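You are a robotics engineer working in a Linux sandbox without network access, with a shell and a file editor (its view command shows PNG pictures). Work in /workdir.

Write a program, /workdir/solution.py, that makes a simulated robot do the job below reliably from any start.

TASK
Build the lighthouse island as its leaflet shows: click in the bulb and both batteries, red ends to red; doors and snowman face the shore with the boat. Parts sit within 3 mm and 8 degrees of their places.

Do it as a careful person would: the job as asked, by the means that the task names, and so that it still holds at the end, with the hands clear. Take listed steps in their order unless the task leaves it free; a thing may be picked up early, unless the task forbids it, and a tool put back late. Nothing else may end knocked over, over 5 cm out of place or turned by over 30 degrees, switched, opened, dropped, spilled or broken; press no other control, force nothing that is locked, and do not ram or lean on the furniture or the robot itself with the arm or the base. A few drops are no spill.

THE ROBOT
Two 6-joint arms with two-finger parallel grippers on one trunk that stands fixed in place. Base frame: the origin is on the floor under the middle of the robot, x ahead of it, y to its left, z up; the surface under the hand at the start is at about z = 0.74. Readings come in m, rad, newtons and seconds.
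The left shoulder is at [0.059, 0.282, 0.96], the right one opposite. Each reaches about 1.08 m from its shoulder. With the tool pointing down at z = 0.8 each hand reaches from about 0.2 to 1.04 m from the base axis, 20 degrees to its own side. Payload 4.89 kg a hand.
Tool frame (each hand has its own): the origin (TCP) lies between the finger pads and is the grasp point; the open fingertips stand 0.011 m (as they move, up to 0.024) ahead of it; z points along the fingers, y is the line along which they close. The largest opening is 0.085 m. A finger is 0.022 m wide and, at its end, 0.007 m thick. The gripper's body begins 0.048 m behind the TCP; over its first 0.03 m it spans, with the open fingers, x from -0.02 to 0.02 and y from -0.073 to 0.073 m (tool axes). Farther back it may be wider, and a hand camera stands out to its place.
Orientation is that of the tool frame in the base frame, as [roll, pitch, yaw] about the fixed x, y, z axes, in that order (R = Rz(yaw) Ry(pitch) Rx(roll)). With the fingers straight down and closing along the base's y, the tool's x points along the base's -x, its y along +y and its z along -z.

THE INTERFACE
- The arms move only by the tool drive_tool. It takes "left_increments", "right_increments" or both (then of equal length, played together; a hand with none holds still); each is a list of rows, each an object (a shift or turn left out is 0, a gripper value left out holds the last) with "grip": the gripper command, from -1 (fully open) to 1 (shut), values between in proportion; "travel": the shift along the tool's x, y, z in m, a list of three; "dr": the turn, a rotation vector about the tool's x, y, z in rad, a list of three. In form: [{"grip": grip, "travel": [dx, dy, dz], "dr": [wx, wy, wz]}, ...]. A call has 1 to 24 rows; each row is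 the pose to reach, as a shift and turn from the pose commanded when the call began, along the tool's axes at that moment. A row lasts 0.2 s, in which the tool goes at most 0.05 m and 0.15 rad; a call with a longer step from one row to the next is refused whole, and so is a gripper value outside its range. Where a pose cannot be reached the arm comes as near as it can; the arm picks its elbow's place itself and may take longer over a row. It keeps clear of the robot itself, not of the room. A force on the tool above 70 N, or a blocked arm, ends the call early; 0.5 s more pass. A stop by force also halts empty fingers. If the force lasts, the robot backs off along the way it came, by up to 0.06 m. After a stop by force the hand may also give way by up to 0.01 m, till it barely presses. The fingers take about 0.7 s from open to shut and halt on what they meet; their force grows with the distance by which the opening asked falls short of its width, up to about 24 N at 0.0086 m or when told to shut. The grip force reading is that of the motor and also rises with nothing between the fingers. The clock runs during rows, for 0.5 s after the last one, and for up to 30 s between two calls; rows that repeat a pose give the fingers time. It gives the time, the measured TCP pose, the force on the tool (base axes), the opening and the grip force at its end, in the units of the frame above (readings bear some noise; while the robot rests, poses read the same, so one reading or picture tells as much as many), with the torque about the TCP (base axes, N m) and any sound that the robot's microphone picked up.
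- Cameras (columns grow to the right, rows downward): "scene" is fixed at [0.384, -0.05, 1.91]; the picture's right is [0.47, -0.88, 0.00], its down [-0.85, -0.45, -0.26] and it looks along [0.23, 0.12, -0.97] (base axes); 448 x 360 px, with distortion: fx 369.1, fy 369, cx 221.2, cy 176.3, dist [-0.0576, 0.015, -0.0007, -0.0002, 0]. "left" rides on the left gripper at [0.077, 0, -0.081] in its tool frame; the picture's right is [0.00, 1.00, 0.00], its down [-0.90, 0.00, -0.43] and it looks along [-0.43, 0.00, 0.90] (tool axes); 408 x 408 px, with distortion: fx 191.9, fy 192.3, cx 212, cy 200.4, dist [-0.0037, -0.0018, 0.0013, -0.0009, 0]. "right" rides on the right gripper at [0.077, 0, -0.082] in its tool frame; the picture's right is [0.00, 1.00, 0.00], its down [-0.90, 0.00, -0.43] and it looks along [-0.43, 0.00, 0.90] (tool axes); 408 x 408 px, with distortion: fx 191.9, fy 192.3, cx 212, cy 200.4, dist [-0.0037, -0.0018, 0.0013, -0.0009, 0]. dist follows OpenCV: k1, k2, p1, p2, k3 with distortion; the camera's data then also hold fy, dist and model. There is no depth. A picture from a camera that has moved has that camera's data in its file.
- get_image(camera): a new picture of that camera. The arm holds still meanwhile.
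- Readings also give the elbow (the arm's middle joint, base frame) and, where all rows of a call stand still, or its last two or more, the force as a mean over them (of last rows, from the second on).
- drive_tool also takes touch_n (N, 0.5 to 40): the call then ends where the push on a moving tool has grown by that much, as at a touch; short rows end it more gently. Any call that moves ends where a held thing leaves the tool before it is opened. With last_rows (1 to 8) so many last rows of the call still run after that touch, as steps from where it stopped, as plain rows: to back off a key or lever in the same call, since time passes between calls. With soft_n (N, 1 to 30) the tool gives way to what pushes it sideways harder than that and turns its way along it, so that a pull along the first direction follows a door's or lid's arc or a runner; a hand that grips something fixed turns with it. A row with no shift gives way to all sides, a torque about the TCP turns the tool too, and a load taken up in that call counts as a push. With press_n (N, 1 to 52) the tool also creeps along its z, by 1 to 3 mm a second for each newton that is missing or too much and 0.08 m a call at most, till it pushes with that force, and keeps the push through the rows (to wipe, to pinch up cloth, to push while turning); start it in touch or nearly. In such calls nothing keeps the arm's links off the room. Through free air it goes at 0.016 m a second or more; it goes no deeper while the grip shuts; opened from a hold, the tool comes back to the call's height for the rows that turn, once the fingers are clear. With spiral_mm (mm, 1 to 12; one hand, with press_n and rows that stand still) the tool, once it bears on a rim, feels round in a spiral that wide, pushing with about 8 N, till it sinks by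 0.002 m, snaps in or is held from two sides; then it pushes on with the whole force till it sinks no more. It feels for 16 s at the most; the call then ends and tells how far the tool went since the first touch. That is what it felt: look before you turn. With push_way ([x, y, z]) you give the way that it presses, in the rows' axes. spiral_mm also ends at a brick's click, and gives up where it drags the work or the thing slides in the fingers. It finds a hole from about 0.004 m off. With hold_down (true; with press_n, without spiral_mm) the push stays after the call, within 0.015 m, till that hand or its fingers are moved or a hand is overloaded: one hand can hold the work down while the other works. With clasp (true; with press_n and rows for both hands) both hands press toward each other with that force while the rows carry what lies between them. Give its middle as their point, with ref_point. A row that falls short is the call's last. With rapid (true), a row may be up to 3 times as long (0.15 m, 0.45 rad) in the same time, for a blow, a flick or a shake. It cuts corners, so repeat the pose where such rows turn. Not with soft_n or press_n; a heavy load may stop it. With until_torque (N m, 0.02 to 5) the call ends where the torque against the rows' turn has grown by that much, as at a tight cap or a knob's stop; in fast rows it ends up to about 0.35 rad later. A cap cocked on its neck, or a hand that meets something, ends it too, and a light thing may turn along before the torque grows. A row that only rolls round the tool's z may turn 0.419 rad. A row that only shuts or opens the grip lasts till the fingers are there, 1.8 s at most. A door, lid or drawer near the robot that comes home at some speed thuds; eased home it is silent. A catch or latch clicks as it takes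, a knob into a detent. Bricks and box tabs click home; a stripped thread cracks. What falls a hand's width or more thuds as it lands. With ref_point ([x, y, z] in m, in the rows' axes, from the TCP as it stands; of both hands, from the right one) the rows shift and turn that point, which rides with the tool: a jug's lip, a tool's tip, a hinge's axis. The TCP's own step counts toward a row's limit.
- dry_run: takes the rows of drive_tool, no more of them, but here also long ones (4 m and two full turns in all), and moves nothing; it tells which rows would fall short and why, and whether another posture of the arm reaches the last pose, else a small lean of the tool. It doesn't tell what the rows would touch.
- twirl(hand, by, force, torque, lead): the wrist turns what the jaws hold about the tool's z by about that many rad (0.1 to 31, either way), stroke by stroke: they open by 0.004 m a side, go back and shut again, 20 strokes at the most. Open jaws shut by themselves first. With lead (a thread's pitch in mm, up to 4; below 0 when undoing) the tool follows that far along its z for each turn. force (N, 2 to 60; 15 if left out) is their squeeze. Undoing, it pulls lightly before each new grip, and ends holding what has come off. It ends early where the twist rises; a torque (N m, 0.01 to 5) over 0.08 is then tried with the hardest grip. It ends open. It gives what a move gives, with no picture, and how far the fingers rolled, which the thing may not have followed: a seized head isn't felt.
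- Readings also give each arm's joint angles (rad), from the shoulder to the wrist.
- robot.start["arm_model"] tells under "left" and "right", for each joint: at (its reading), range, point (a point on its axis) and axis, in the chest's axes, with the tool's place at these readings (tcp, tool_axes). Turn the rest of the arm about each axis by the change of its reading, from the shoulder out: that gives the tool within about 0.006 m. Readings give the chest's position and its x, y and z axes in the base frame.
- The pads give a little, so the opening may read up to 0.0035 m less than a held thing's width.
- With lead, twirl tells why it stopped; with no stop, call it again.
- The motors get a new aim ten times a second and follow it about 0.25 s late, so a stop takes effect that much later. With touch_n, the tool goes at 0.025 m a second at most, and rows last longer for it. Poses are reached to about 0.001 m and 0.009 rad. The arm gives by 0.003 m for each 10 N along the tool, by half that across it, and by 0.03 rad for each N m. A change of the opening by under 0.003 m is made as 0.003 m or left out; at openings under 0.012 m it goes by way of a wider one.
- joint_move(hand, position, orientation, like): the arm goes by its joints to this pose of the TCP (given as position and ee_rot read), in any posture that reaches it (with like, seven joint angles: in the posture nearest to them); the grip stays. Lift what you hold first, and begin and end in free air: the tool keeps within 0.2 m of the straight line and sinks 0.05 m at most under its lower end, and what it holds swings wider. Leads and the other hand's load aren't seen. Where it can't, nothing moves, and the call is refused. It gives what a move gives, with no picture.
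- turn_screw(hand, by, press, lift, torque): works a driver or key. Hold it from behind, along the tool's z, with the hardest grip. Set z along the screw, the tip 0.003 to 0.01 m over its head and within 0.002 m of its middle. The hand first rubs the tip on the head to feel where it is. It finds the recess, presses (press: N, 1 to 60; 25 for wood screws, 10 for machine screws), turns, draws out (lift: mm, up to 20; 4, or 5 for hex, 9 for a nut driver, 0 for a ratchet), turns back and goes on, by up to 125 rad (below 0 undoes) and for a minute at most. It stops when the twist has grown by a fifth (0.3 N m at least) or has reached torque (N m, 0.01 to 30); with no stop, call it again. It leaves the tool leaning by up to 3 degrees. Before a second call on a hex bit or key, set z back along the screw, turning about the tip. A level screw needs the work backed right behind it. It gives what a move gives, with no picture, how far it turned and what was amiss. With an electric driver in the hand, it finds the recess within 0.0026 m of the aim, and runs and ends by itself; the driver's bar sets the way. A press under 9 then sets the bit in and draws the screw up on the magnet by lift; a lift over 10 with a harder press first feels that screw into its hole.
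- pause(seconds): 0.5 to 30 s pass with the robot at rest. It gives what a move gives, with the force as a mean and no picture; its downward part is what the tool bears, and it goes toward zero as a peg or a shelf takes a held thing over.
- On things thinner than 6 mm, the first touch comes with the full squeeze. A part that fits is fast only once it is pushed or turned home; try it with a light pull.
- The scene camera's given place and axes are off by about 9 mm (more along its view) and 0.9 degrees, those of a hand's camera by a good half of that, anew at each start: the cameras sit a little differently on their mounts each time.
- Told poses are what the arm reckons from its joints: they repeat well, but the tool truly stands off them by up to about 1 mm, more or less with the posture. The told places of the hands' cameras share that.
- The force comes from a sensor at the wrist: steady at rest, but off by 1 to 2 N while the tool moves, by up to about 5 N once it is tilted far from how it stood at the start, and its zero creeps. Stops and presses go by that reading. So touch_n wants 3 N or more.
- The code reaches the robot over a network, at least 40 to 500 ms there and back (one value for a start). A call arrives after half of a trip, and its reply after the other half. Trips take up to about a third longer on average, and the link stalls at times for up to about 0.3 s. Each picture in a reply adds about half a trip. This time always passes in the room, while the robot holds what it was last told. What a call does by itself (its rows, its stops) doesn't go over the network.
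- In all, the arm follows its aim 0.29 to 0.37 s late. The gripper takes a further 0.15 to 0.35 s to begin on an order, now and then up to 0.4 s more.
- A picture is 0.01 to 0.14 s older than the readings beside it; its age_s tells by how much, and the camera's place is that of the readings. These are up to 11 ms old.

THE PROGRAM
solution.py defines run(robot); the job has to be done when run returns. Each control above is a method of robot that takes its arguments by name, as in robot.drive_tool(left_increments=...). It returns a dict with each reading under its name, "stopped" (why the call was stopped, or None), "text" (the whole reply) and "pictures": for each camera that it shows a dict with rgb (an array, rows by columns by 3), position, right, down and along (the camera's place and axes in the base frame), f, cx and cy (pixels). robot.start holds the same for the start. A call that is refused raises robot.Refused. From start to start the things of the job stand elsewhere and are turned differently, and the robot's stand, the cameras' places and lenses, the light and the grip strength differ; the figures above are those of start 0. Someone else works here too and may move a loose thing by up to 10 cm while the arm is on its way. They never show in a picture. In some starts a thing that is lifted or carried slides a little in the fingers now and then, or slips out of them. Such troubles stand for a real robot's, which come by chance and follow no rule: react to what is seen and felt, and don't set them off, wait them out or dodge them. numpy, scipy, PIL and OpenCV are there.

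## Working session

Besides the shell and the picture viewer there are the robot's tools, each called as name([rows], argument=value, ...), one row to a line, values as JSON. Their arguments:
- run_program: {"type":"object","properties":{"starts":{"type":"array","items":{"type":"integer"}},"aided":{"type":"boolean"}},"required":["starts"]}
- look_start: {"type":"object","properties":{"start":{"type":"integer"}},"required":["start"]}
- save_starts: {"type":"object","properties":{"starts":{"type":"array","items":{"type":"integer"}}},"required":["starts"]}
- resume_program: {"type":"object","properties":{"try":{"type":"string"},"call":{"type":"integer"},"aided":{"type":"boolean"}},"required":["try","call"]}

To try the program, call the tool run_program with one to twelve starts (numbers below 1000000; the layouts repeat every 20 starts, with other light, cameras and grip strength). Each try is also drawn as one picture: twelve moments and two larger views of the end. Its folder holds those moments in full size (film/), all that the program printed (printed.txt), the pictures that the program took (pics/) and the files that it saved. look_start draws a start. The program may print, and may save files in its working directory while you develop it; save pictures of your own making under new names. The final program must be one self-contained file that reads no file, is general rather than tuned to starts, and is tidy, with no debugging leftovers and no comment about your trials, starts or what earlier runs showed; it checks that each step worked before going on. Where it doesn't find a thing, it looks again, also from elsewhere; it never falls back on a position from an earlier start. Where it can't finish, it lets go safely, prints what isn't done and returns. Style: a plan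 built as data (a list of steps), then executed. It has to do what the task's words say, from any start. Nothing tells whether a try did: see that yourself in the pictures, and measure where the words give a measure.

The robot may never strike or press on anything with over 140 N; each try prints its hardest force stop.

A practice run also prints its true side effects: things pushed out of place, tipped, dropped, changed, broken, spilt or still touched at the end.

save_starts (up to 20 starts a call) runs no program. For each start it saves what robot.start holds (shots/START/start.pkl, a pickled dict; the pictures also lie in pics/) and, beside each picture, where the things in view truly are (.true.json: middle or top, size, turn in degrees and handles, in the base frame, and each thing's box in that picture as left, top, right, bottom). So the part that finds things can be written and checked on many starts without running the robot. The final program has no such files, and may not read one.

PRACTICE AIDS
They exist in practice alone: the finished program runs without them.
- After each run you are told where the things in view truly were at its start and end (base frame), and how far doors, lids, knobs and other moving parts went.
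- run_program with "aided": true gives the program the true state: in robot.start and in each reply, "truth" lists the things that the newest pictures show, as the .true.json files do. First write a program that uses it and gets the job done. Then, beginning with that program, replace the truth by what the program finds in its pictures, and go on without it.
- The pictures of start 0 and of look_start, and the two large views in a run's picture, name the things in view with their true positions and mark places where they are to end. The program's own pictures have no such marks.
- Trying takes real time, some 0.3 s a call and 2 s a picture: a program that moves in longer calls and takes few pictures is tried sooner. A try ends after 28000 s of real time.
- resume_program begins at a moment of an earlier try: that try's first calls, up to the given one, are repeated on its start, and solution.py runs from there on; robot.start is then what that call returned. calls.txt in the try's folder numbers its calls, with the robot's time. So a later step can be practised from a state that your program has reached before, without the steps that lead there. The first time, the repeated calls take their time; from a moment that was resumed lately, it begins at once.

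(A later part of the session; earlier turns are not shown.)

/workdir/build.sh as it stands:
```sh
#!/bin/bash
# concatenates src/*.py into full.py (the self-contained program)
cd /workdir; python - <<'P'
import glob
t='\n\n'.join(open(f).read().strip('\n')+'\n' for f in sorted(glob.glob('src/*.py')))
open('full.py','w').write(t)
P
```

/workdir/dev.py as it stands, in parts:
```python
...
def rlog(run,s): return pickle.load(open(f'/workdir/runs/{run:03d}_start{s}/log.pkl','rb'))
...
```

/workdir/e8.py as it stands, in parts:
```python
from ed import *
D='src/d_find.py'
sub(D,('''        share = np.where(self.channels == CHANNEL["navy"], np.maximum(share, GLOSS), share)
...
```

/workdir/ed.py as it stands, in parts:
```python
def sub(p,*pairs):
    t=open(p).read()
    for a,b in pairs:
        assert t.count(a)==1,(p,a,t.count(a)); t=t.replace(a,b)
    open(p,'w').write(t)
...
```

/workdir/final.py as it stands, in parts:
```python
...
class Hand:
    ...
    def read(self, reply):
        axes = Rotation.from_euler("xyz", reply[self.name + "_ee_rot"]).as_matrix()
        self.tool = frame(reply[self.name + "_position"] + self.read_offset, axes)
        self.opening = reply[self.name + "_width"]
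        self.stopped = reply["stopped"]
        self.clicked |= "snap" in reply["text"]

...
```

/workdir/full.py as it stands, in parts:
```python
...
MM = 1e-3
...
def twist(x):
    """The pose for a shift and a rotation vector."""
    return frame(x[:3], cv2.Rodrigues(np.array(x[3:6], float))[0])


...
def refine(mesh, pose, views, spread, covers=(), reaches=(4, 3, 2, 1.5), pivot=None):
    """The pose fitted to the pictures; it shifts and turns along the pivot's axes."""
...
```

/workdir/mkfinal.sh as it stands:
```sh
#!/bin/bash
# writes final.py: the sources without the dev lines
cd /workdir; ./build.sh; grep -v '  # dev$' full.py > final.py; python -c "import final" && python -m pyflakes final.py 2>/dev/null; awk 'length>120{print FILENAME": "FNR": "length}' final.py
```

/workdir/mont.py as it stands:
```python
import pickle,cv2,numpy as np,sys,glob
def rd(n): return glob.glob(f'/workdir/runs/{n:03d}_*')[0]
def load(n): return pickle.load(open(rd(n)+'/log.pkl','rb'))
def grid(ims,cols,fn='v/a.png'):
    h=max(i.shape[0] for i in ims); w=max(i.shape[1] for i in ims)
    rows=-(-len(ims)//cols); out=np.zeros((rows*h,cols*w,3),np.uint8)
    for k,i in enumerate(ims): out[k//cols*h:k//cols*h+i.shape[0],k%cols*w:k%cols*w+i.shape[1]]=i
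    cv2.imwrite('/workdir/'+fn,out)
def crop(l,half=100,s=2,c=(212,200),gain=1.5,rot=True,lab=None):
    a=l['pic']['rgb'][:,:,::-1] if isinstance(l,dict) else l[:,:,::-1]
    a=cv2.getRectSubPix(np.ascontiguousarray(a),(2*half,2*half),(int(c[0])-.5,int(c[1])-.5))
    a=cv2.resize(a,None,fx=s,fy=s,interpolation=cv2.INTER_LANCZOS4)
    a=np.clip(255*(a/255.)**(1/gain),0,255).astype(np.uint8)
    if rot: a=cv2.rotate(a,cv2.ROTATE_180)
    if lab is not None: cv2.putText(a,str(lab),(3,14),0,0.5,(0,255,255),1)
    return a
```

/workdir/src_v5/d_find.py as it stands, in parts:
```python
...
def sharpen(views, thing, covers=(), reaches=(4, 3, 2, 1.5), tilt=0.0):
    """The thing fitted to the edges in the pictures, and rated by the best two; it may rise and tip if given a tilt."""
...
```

View /workdir/runs/030_start80/film.png

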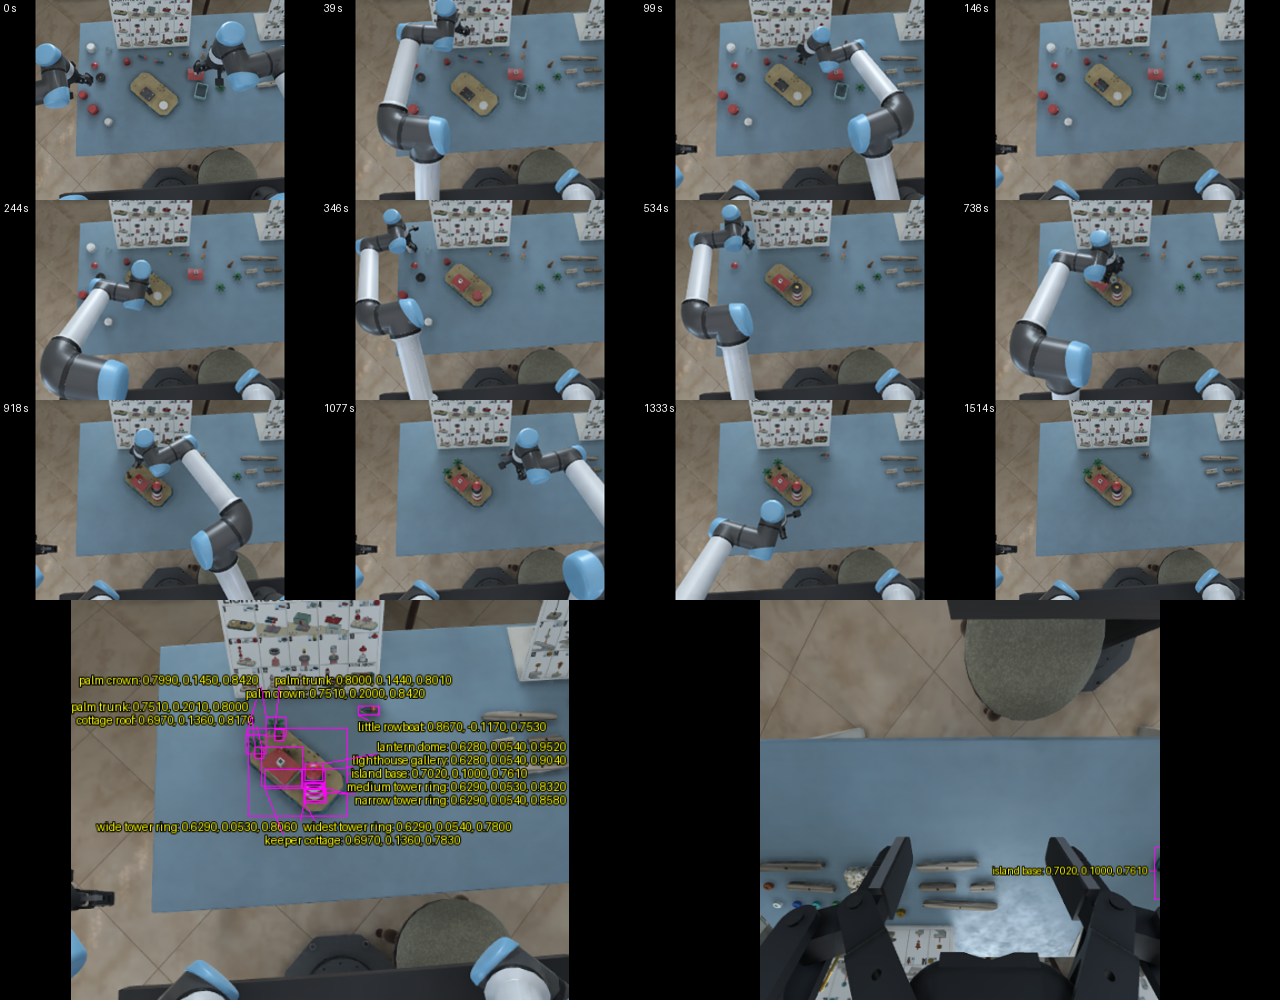

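```bash
cd /workdir && cat cr.py seg.sh; . ./seg.sh; seg 30 80 483 530 | cut -c1-170 | head -60
```

```text
# cr.py half run:start:i,j:x,y[,z] ... crops round a world point (with the bench's loose things overlaid if OV=1)
import sys,os
from dev import *
out=[]; half=int(sys.argv[1])
for spec in sys.argv[2:]:
    r,s,ii,p=spec.split(':'); D=rlog(int(r),int(s)); p=np.array([*map(float,p.split(',')),0.755][:3]); S=sorted([(v[0],k) for k,v in D['states'].items() if v and not k.startswith('study')])
    for i in ii.split(','):
        i=pics(D,int(i),int(i)+30)[0]; b=state(D,([k for j,k in S if j>=i]+[S[-1][1]])[0]); v=pic(D,i,b)
        items=[t.body for t in b.bench.loose+b.bench.mistaken[-1:] if np.linalg.norm(t.spot[:2,3]-p[:2])<0.04] if os.environ.get('OV') else []
        out.append(overlay(v,items,330,half=half,c=np.clip(np.round(v.pixels(p)),half//2,408-half//2).astype(int),lab=f'{s}#{i}',covers=b.bench.fixtures()))
grid(out,min(4,len(out)))
seg () 
{ 
    sed 's/^    \[pic \([0-9]*\) \(.\).*/#\1\2/' runs/$(printf %03d $1)_start$2/trace.txt | tr -s ' ' | awk '/^#/{printf "%s ",$0;next}{print}' | awk -v a=$3 -v b=$4 '{if(match($0,/#[0-9]+[lr] [^#]*$/)){p=substr($0,RSTART+1)+0}} p>=a&&p<=b' | cut -c1-170
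}
#485r held [-0.3 0.18 -0. ] 0.77
DROP snowman [0.74 0.07 0.74]
PRINT snowman: the snowman slipped out of the fingers
TROUBLE the snowman slipped out of the fingers
#492r #494r #496r #498r #500r #502r #504r #506r #508r #510r study snowman 0 1 [ 1.2 -0.22 0.74] 0. 0.24
```

```bash
cd /workdir && cat dev.py; cat devlog.py
```

```text
# offline helpers on top of full.py
from full import *
import pickle,glob,json
from mont import grid,crop,load
np.set_printoptions(precision=3,suppress=True,linewidth=160)
def overlay(v,items,size=400,half=None,gain=1.4,rot=True,covers=(),c=None,lab=None):
    us=[];U=[]
    for m,T in items:
        us.append(v.outline(m,T,covers,spacing=2).pixels); U.append(v.pixels(apply(T,m.points)))
    if c is None:
        U=np.concatenate(U); c=np.round((U.min(0)+U.max(0))/2).astype(int)
        if half is None: half=min(260,int((U.max(0)-U.min(0)).max()/2*1.2+8))
    s=size/(2*half+1)
    a=cv2.getRectSubPix(np.ascontiguousarray(v.rgb[:,:,::-1].astype(np.uint8)),(2*half+1,2*half+1),(float(c[0]),float(c[1])))
    a=cv2.resize(a,(size,size),interpolation=cv2.INTER_LANCZOS4); a=np.clip(255*(a/255.)**(1/gain),0,255).astype(np.uint8)
    for u in us:
        for p in (u-c+half+0.5)*s-0.5: cv2.circle(a,tuple(np.round(p*16).astype(int).tolist()),9,(0,255,255),-1,cv2.LINE_AA,4)
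    a=cv2.rotate(a,cv2.ROTATE_180) if rot else a
    if lab is not None: cv2.putText(a,str(lab),(3,14),0,0.45,(255,255,255),1)
    return a
M0=dict(left=twist(np.array([-5.71,-1.55,-.87,4.8,3.3,10.8])*1e-3),right=twist(np.array([3.15,5.16,-4.68,5.8,7.3,3.3])*1e-3))
def P(x,y,w=0,z=740): return frame(np.array([x,y,z])*MM,yaw=w*DEG)
K0=dict(base=(ISLAND,P(646.3,70.7,44.7)),r1=(WIDEST,P(581.3,403.9)),r2=(WIDE,P(953.5,420.9)),r3=(MEDIUM,P(666.5,462)),r4=(NARROW,P(506.6,320.6)),r5=(NARROWEST,P(849.4,213.6)),gal=(GALLERY,P(762.6,363.9)),dome=(DOME,P(841.9,401.2)),pane=(PANE,P(927.3,317.5)),cot=(COTTAGE,P(639.9,-185.1,161.3)),roof=(ROOF,P(745.2,-168.5,-97.2)),trunk=(TRUNK,P(784.1,-371.7)),snow=(SNOWMAN,P(852.6,-225.1,142)),boat=(BOAT,P(866.9,-118.1,84.1)),bat=(BATTERY,P(838.6,27.6,76.3)),bulb=(BULB,P(886.1,-39.8,165.9)),crown=(CROWN,P(659.8,-299.5,-154.4)))
def rlog(run,s): return pickle.load(open(f'/workdir/runs/{run:03d}_start{s}/log.pkl','rb'))
def views_of(D,mounts=None):
    st=D['log'][0][2]; tint={h:View(st['pictures'][h],np.eye(4),OPEN).tint for h in ('left','right')}; out=[]
    for tag,h,i in D['views']:
        v=View(D['log'][i][2]['pictures'][h],np.eye(4) if mounts is None else mounts[h],OPEN,tint[h]); v.tag,v.hand,v.truth=tag,h,D['log'][i][2].get('truth'); out.append(v)
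    return out
def show(v,size=300): return cv2.resize(cv2.rotate(v.rgb[:,:,::-1].astype(np.uint8),cv2.ROTATE_180),(size,size),interpolation=cv2.INTER_AREA)
NAMES={'widest tower ring':WIDEST,'wide tower ring':WIDE,'medium tower ring':MEDIUM,'narrow tower ring':NARROW,'narrowest tower ring':NARROWEST,'lighthouse gallery':GALLERY,'lantern pane':PANE,'lantern dome':DOME,'keeper cottage':COTTAGE,'cottage roof':ROOF,'palm trunk':TRUNK,'palm crown':CROWN,'little rowboat':BOAT,'beacon bulb':BULB,'sand snowman':SNOWMAN}
def prepared(run,s):
    D=rlog(run,s); V=views_of(D); O=V[:3]; b=Bench()
    places=[v.on_level([p],TABLE)[0] for v in O for p,_ in seeds(v,'sand',6)[:2]]
    sc,I=find_large(O,ISLAND,[p for p in places if abs(p[1])<.6 and p[0]<1.1],np.arange(12)*30*DEG)
    sl,Lf=find_large(O[1:],LEAFLET,[np.array([x,y,TABLE]) for x in (.7,.85,1.0) for y in (-.15,.15)],np.array([-10,0,10])*DEG)
    for h in ('left','right'):
        M,I=calibrate([v for v in V if v.hand==h and v.tag=='cal'],I)
        for v in V:
            if v.hand==h: v.mount(M)
    b.island=I; b.leaflet=refine(LEAFLET.mesh,Lf,O,[.02,.02,0,0,0,.1],reaches=(10,8,6,4,3,2))
    return b,V
from devlog import undump
class _R: pass
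def state(D,name): return undump(D['states'][name][1],_R())
def pic(D,i,b=None):
    b=b or state(D,list(D['states'])[0]); n,kw,r=D['log'][i]; h=[x for x in b.hands if x.name==kw['camera']][0]
    op=[r for n,k,r in D['log'][:i] if n!='get_image' and 'refused' not in r][-1][h.name+'_width']
    return View(r['pictures'][h.name],h.mount,op,h.tint)
def pics(D,a,b): return [i for i in range(a,min(b+1,len(D['log']))) if D['log'][i][0]=='get_image']
def calls(D,a,b):
    for i,(n,kw,r) in enumerate(D['log']):
        if a<=i<=b:
            if n!='drive_tool' or 'refused' in r: print(i,n,r.get('refused','')); continue
            k=[k for k in kw if 'increments' in k][0]; h=k.split('_')[0]
            print(i,h[0],len(kw[k]),(np.array(kw[k][-1]['travel'])*1e3).round(1),{a:b for a,b in kw.items() if a!=k},r['clock'],(np.array(r[h+'_position'])*1e3).round(1),r[h+'_ft_force'],r[h+'_ft_torque'],r[h+'_width'],(r['stopped'] or '')[:60],r['text'].split('heard')[1][:30] if 'heard' in r['text'] else '')
# development only: records every reply of the robot, and the builder's state at each step
import pickle,time,io,traceback,sys
import full
class Logged:
    def __init__(s,robot):
        s.r=robot; s.start=robot.start; s.Refused=robot.Refused; s.log=[('start',{},robot.start)]; s.t0=time.time()
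    def __getattr__(s,name):
        f=getattr(s.r,name)
        def call(**kw):
            try: r=f(**kw)
            except s.Refused as e: s.log.append((name,kw,{'refused':str(e)})); raise
            s.log.append((name,kw,r))
            if name=='get_image': full.TRACE.append('    [pic %d %s]'%(len(s.log)-1,kw['camera']))
            return r
        return call
    def save(s,**extra):
        pickle.dump(dict(log=s.log,wall=(s.t0,time.time()),**extra),open('log.pkl','wb'))
        open('trace.txt','w').write('\n'.join(full.TRACE)+'\n')
def registry():
    R={}
    for n,k in vars(full).items():
        if isinstance(k,full.Kind):
            R["K"+n]=k; R["M"+n]=k.mesh
            for i,r in enumerate(k.rests): R['R%s%d'%(n,i)]=r
    for s in full.PLAN: R['S'+s.name]=s
    return R
def dump(b,what=None):
    R={id(v):k for k,v in registry().items()}; R[id(b.hands[0].robot)]='robot'; f=io.BytesIO()
    class P(pickle.Pickler):
        def persistent_id(s,o): return R.get(id(o))
    P(f).dump(what or b); return f.getvalue()
def undump(data,robot):
    R=registry(); R['robot']=robot
    class U(pickle.Unpickler):
        def persistent_load(s,k): return R[k]
    return U(io.BytesIO(data)).load()
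```

```bash
cd /workdir && python - <<'E'
from dev import *
D=rlog(30,80)
seen=None
for i,(n,k,r) in enumerate(D['log']):
    if i>480 and r.get('truth'):
        T=r['truth']; T=T['things'] if isinstance(T,dict) else T
        for t in T:
            if 'snow' in t['name']:
                s=(np.round(t['centre'],3).tolist(),t['yaw'],t['tilt'])
                if s!=seen: print(i,s); seen=s
E
tr -s ' ' < runs/030_start80/trace.txt | grep -A200 'DROP snowman' | grep -v '^ \[pic' | cut -c1-120 | head -30
python cr.py 60 30:80:492,494,496,498,500,502,504,506:0.74,0.07,0.77
```

```text
567 ([0.754, 0.12, 0.774], 174.0, 102)
DROP snowman [0.74 0.07 0.74]
PRINT snowman: the snowman slipped out of the fingers
TROUBLE the snowman slipped out of the fingers
study snowman 0 1 [ 1.2 -0.22 0.74] 0. 0.24
study snowman 3 1 [ 0.82 -0.46 0.74] 0. 0.15
study snowman 3 1 [ 0.82 -0.55 0.74] 0. 0.17
study snowman 3 1 [ 0.82 -0.6 0.74] 0. 0.13
study snowman 0 1 [ 1.15 -0.03 0.74] 0. 0.19
study snowman 0 1 [ 1.25 -0.34 0.74] 0. 0.19
study snowman 0 1 [ 1.18 -0.31 0.74] 0. 0.19
study snowman 3 1 [0.81 0.13 0.74] 0. 0.16
study snowman 3 1 [0.28 0.06 0.74] 0. 0.07
study snowman 3 1 [ 0.3 -0.25 0.74] 0. 0.09
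study snowman 0 1 [1.14 0.38 0.74] 0. 0.16
study snowman 3 1 [0.33 0.05 0.74] 0. 0.08
study snowman 3 1 [0.38 0.52 0.74] 0. 0.04
study snowman 3 1 [0.32 0.45 0.74] 0. 0.09
study snowman 3 1 [0.17 0.03 0.74] 0. 0.08
study snowman 3 1 [ 0.62 -0. 0.74] 0. 0.24
PRINT no snowman is to be seen
PRINT Not done: snowman, boat
TRUE cottage [-0.08 0.99 0.2 ] 0. 0
TRUE roof [-0.08 0.99 0.35] 0. 0
TRUE widest ring [ 0.85 1.09 -0.5 ] -1. 0
TRUE wide ring [ 0.15 0.38 -0.5 ] 0. 0
TRUE medium ring [ 0.15 0.38 -0.5 ] 0. 0
TRUE narrow ring [ 0.85 1.09 -0.5 ] 0. 0
TRUE narrowest ring [ 0.15 1.8 -0.5 ] 0. 0
TRUE gallery [ 0.15 1.8 -0.55] 0. 0
TRUE bulb [0.15 1.8 0.4 ] 0. 0
```

View /workdir/v/a.png

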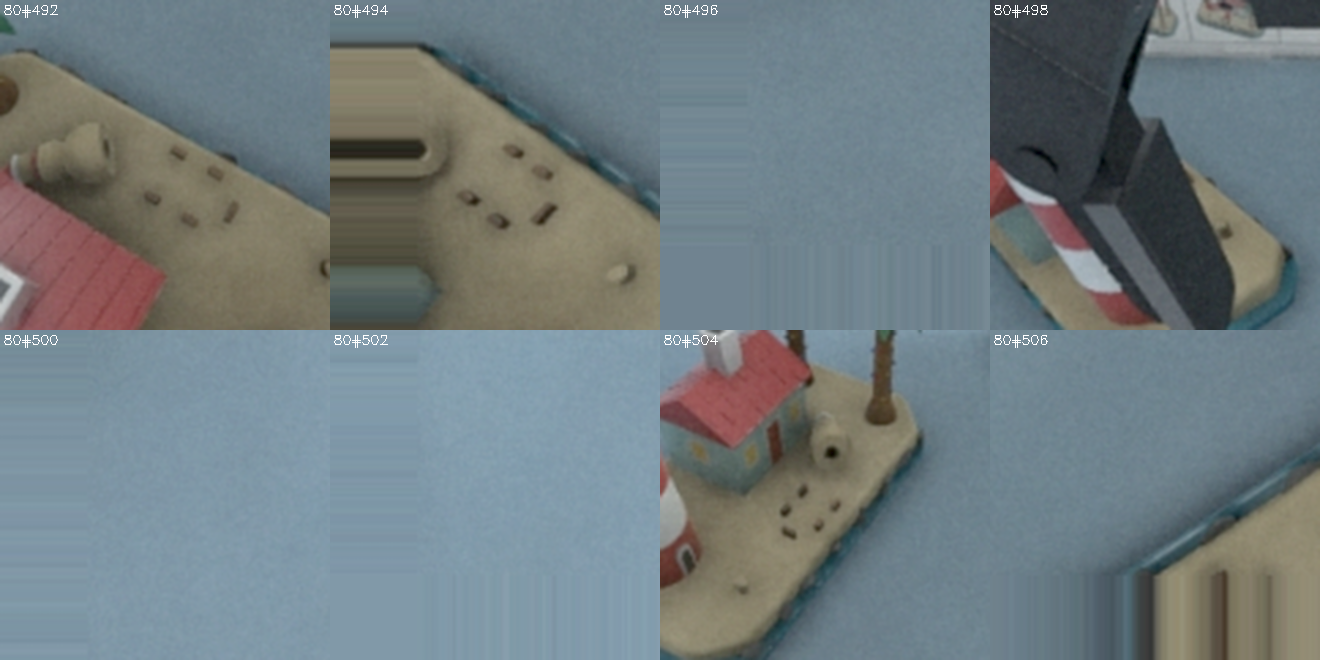

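```bash
cd /workdir && ./mkfinal.sh; for n in $(awk 'length>120{print FNR}' final.py); do sed -n ${n}p final.py; done; cat > lint.py <<'E'
import ast,sys,collections
src=open('final.py').read(); t=ast.parse(src)
for f in ast.walk(t):
    if isinstance(f,ast.FunctionDef):
        st={n.id for n in ast.walk(f) if isinstance(n,ast.Name) and isinstance(n.ctx,ast.Store)}|{a.arg for a in f.args.args}
        ld={n.id for n in ast.walk(f) if isinstance(n,ast.Name) and isinstance(n.ctx,ast.Load)}
        u=st-ld-{'_','self'}
        if u: print('unused in',f.name,u)
names=collections.Counter([n.id for n in ast.walk(t) if isinstance(n,ast.Name) and isinstance(n.ctx,ast.Load)]+[n.attr for n in ast.walk(t) if isinstance(n,ast.Attribute) and isinstance(n.ctx,ast.Load)])
for n in ast.walk(t):
    if isinstance(n,(ast.FunctionDef,ast.ClassDef)) and not names[n.name] and not n.name.startswith('__'): print('unused def',n.name)
    if isinstance(n,ast.Attribute) and isinstance(n.ctx,ast.Store) and not names[n.attr]: print('unused attr',n.attr)
    if isinstance(n,ast.alias) and not names[n.asname or n.name]: print('unused import',n.name)
for n in t.body:
    if isinstance(n,ast.Assign):
        for m in ast.walk(n.targets[0]):
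            if isinstance(m,ast.Name) and not names[m.id]: print('unused global',m.id)
for w in ('trace','dev','TRACE'):
    if w+'(' in src or '# '+w in src: print('left:',w)
E
python lint.py; wc -l final.py; cat ed.py
```

```text
final.py: 953: 121
final.py: 964: 121
    best = max((sharpen(views, thing, covers, (5, 4, 3, 2, 1.5)) for thing in [sighting, *level]), key=lambda t: t.merit)
        tipped = refine(mesh, pose @ twist((0, 0, 2 * MM, *turn, 0)), [view], (0.002, 0.002, 0.001, 0.1, 0.1, 0), covers)
unused def run
2195 final.py
def sub(p,*pairs):
    t=open(p).read()
    for a,b in pairs:
        assert t.count(a)==1,(p,a,t.count(a)); t=t.replace(a,b)
    open(p,'w').write(t)
def between(p,a,b,new):
    t=open(p).read(); i=t.index(a); j=t.index(b,i) if b else len(t); open(p,'w').write(t[:i]+new+t[j:])
```

```bash
cd /workdir && python - <<'E'
from ed import *
sub('src/d_find.py',
("    best = max((sharpen(views, thing, covers, (5, 4, 3, 2, 1.5)) for thing in [sighting, *level]), key=lambda t: t.merit)\n",
 "    fitted = [sharpen(views, thing, covers, (5, 4, 3, 2, 1.5)) for thing in [sighting, *level]]\n    best = max(fitted, key=lambda t: t.merit)\n"),
("        tipped = refine(mesh, pose @ twist((0, 0, 2 * MM, *turn, 0)), [view], (0.002, 0.002, 0.001, 0.1, 0.1, 0), covers)\n",
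 "        start = pose @ twist((0, 0, 2 * MM, *turn, 0))\n        tipped = refine(mesh, start, [view], (0.002, 0.002, 0.001, 0.1, 0.1, 0), covers)\n"))
E
./mkfinal.sh; python lint.py; echo "job 0" > mode.txt
```

```text
unused def run
```

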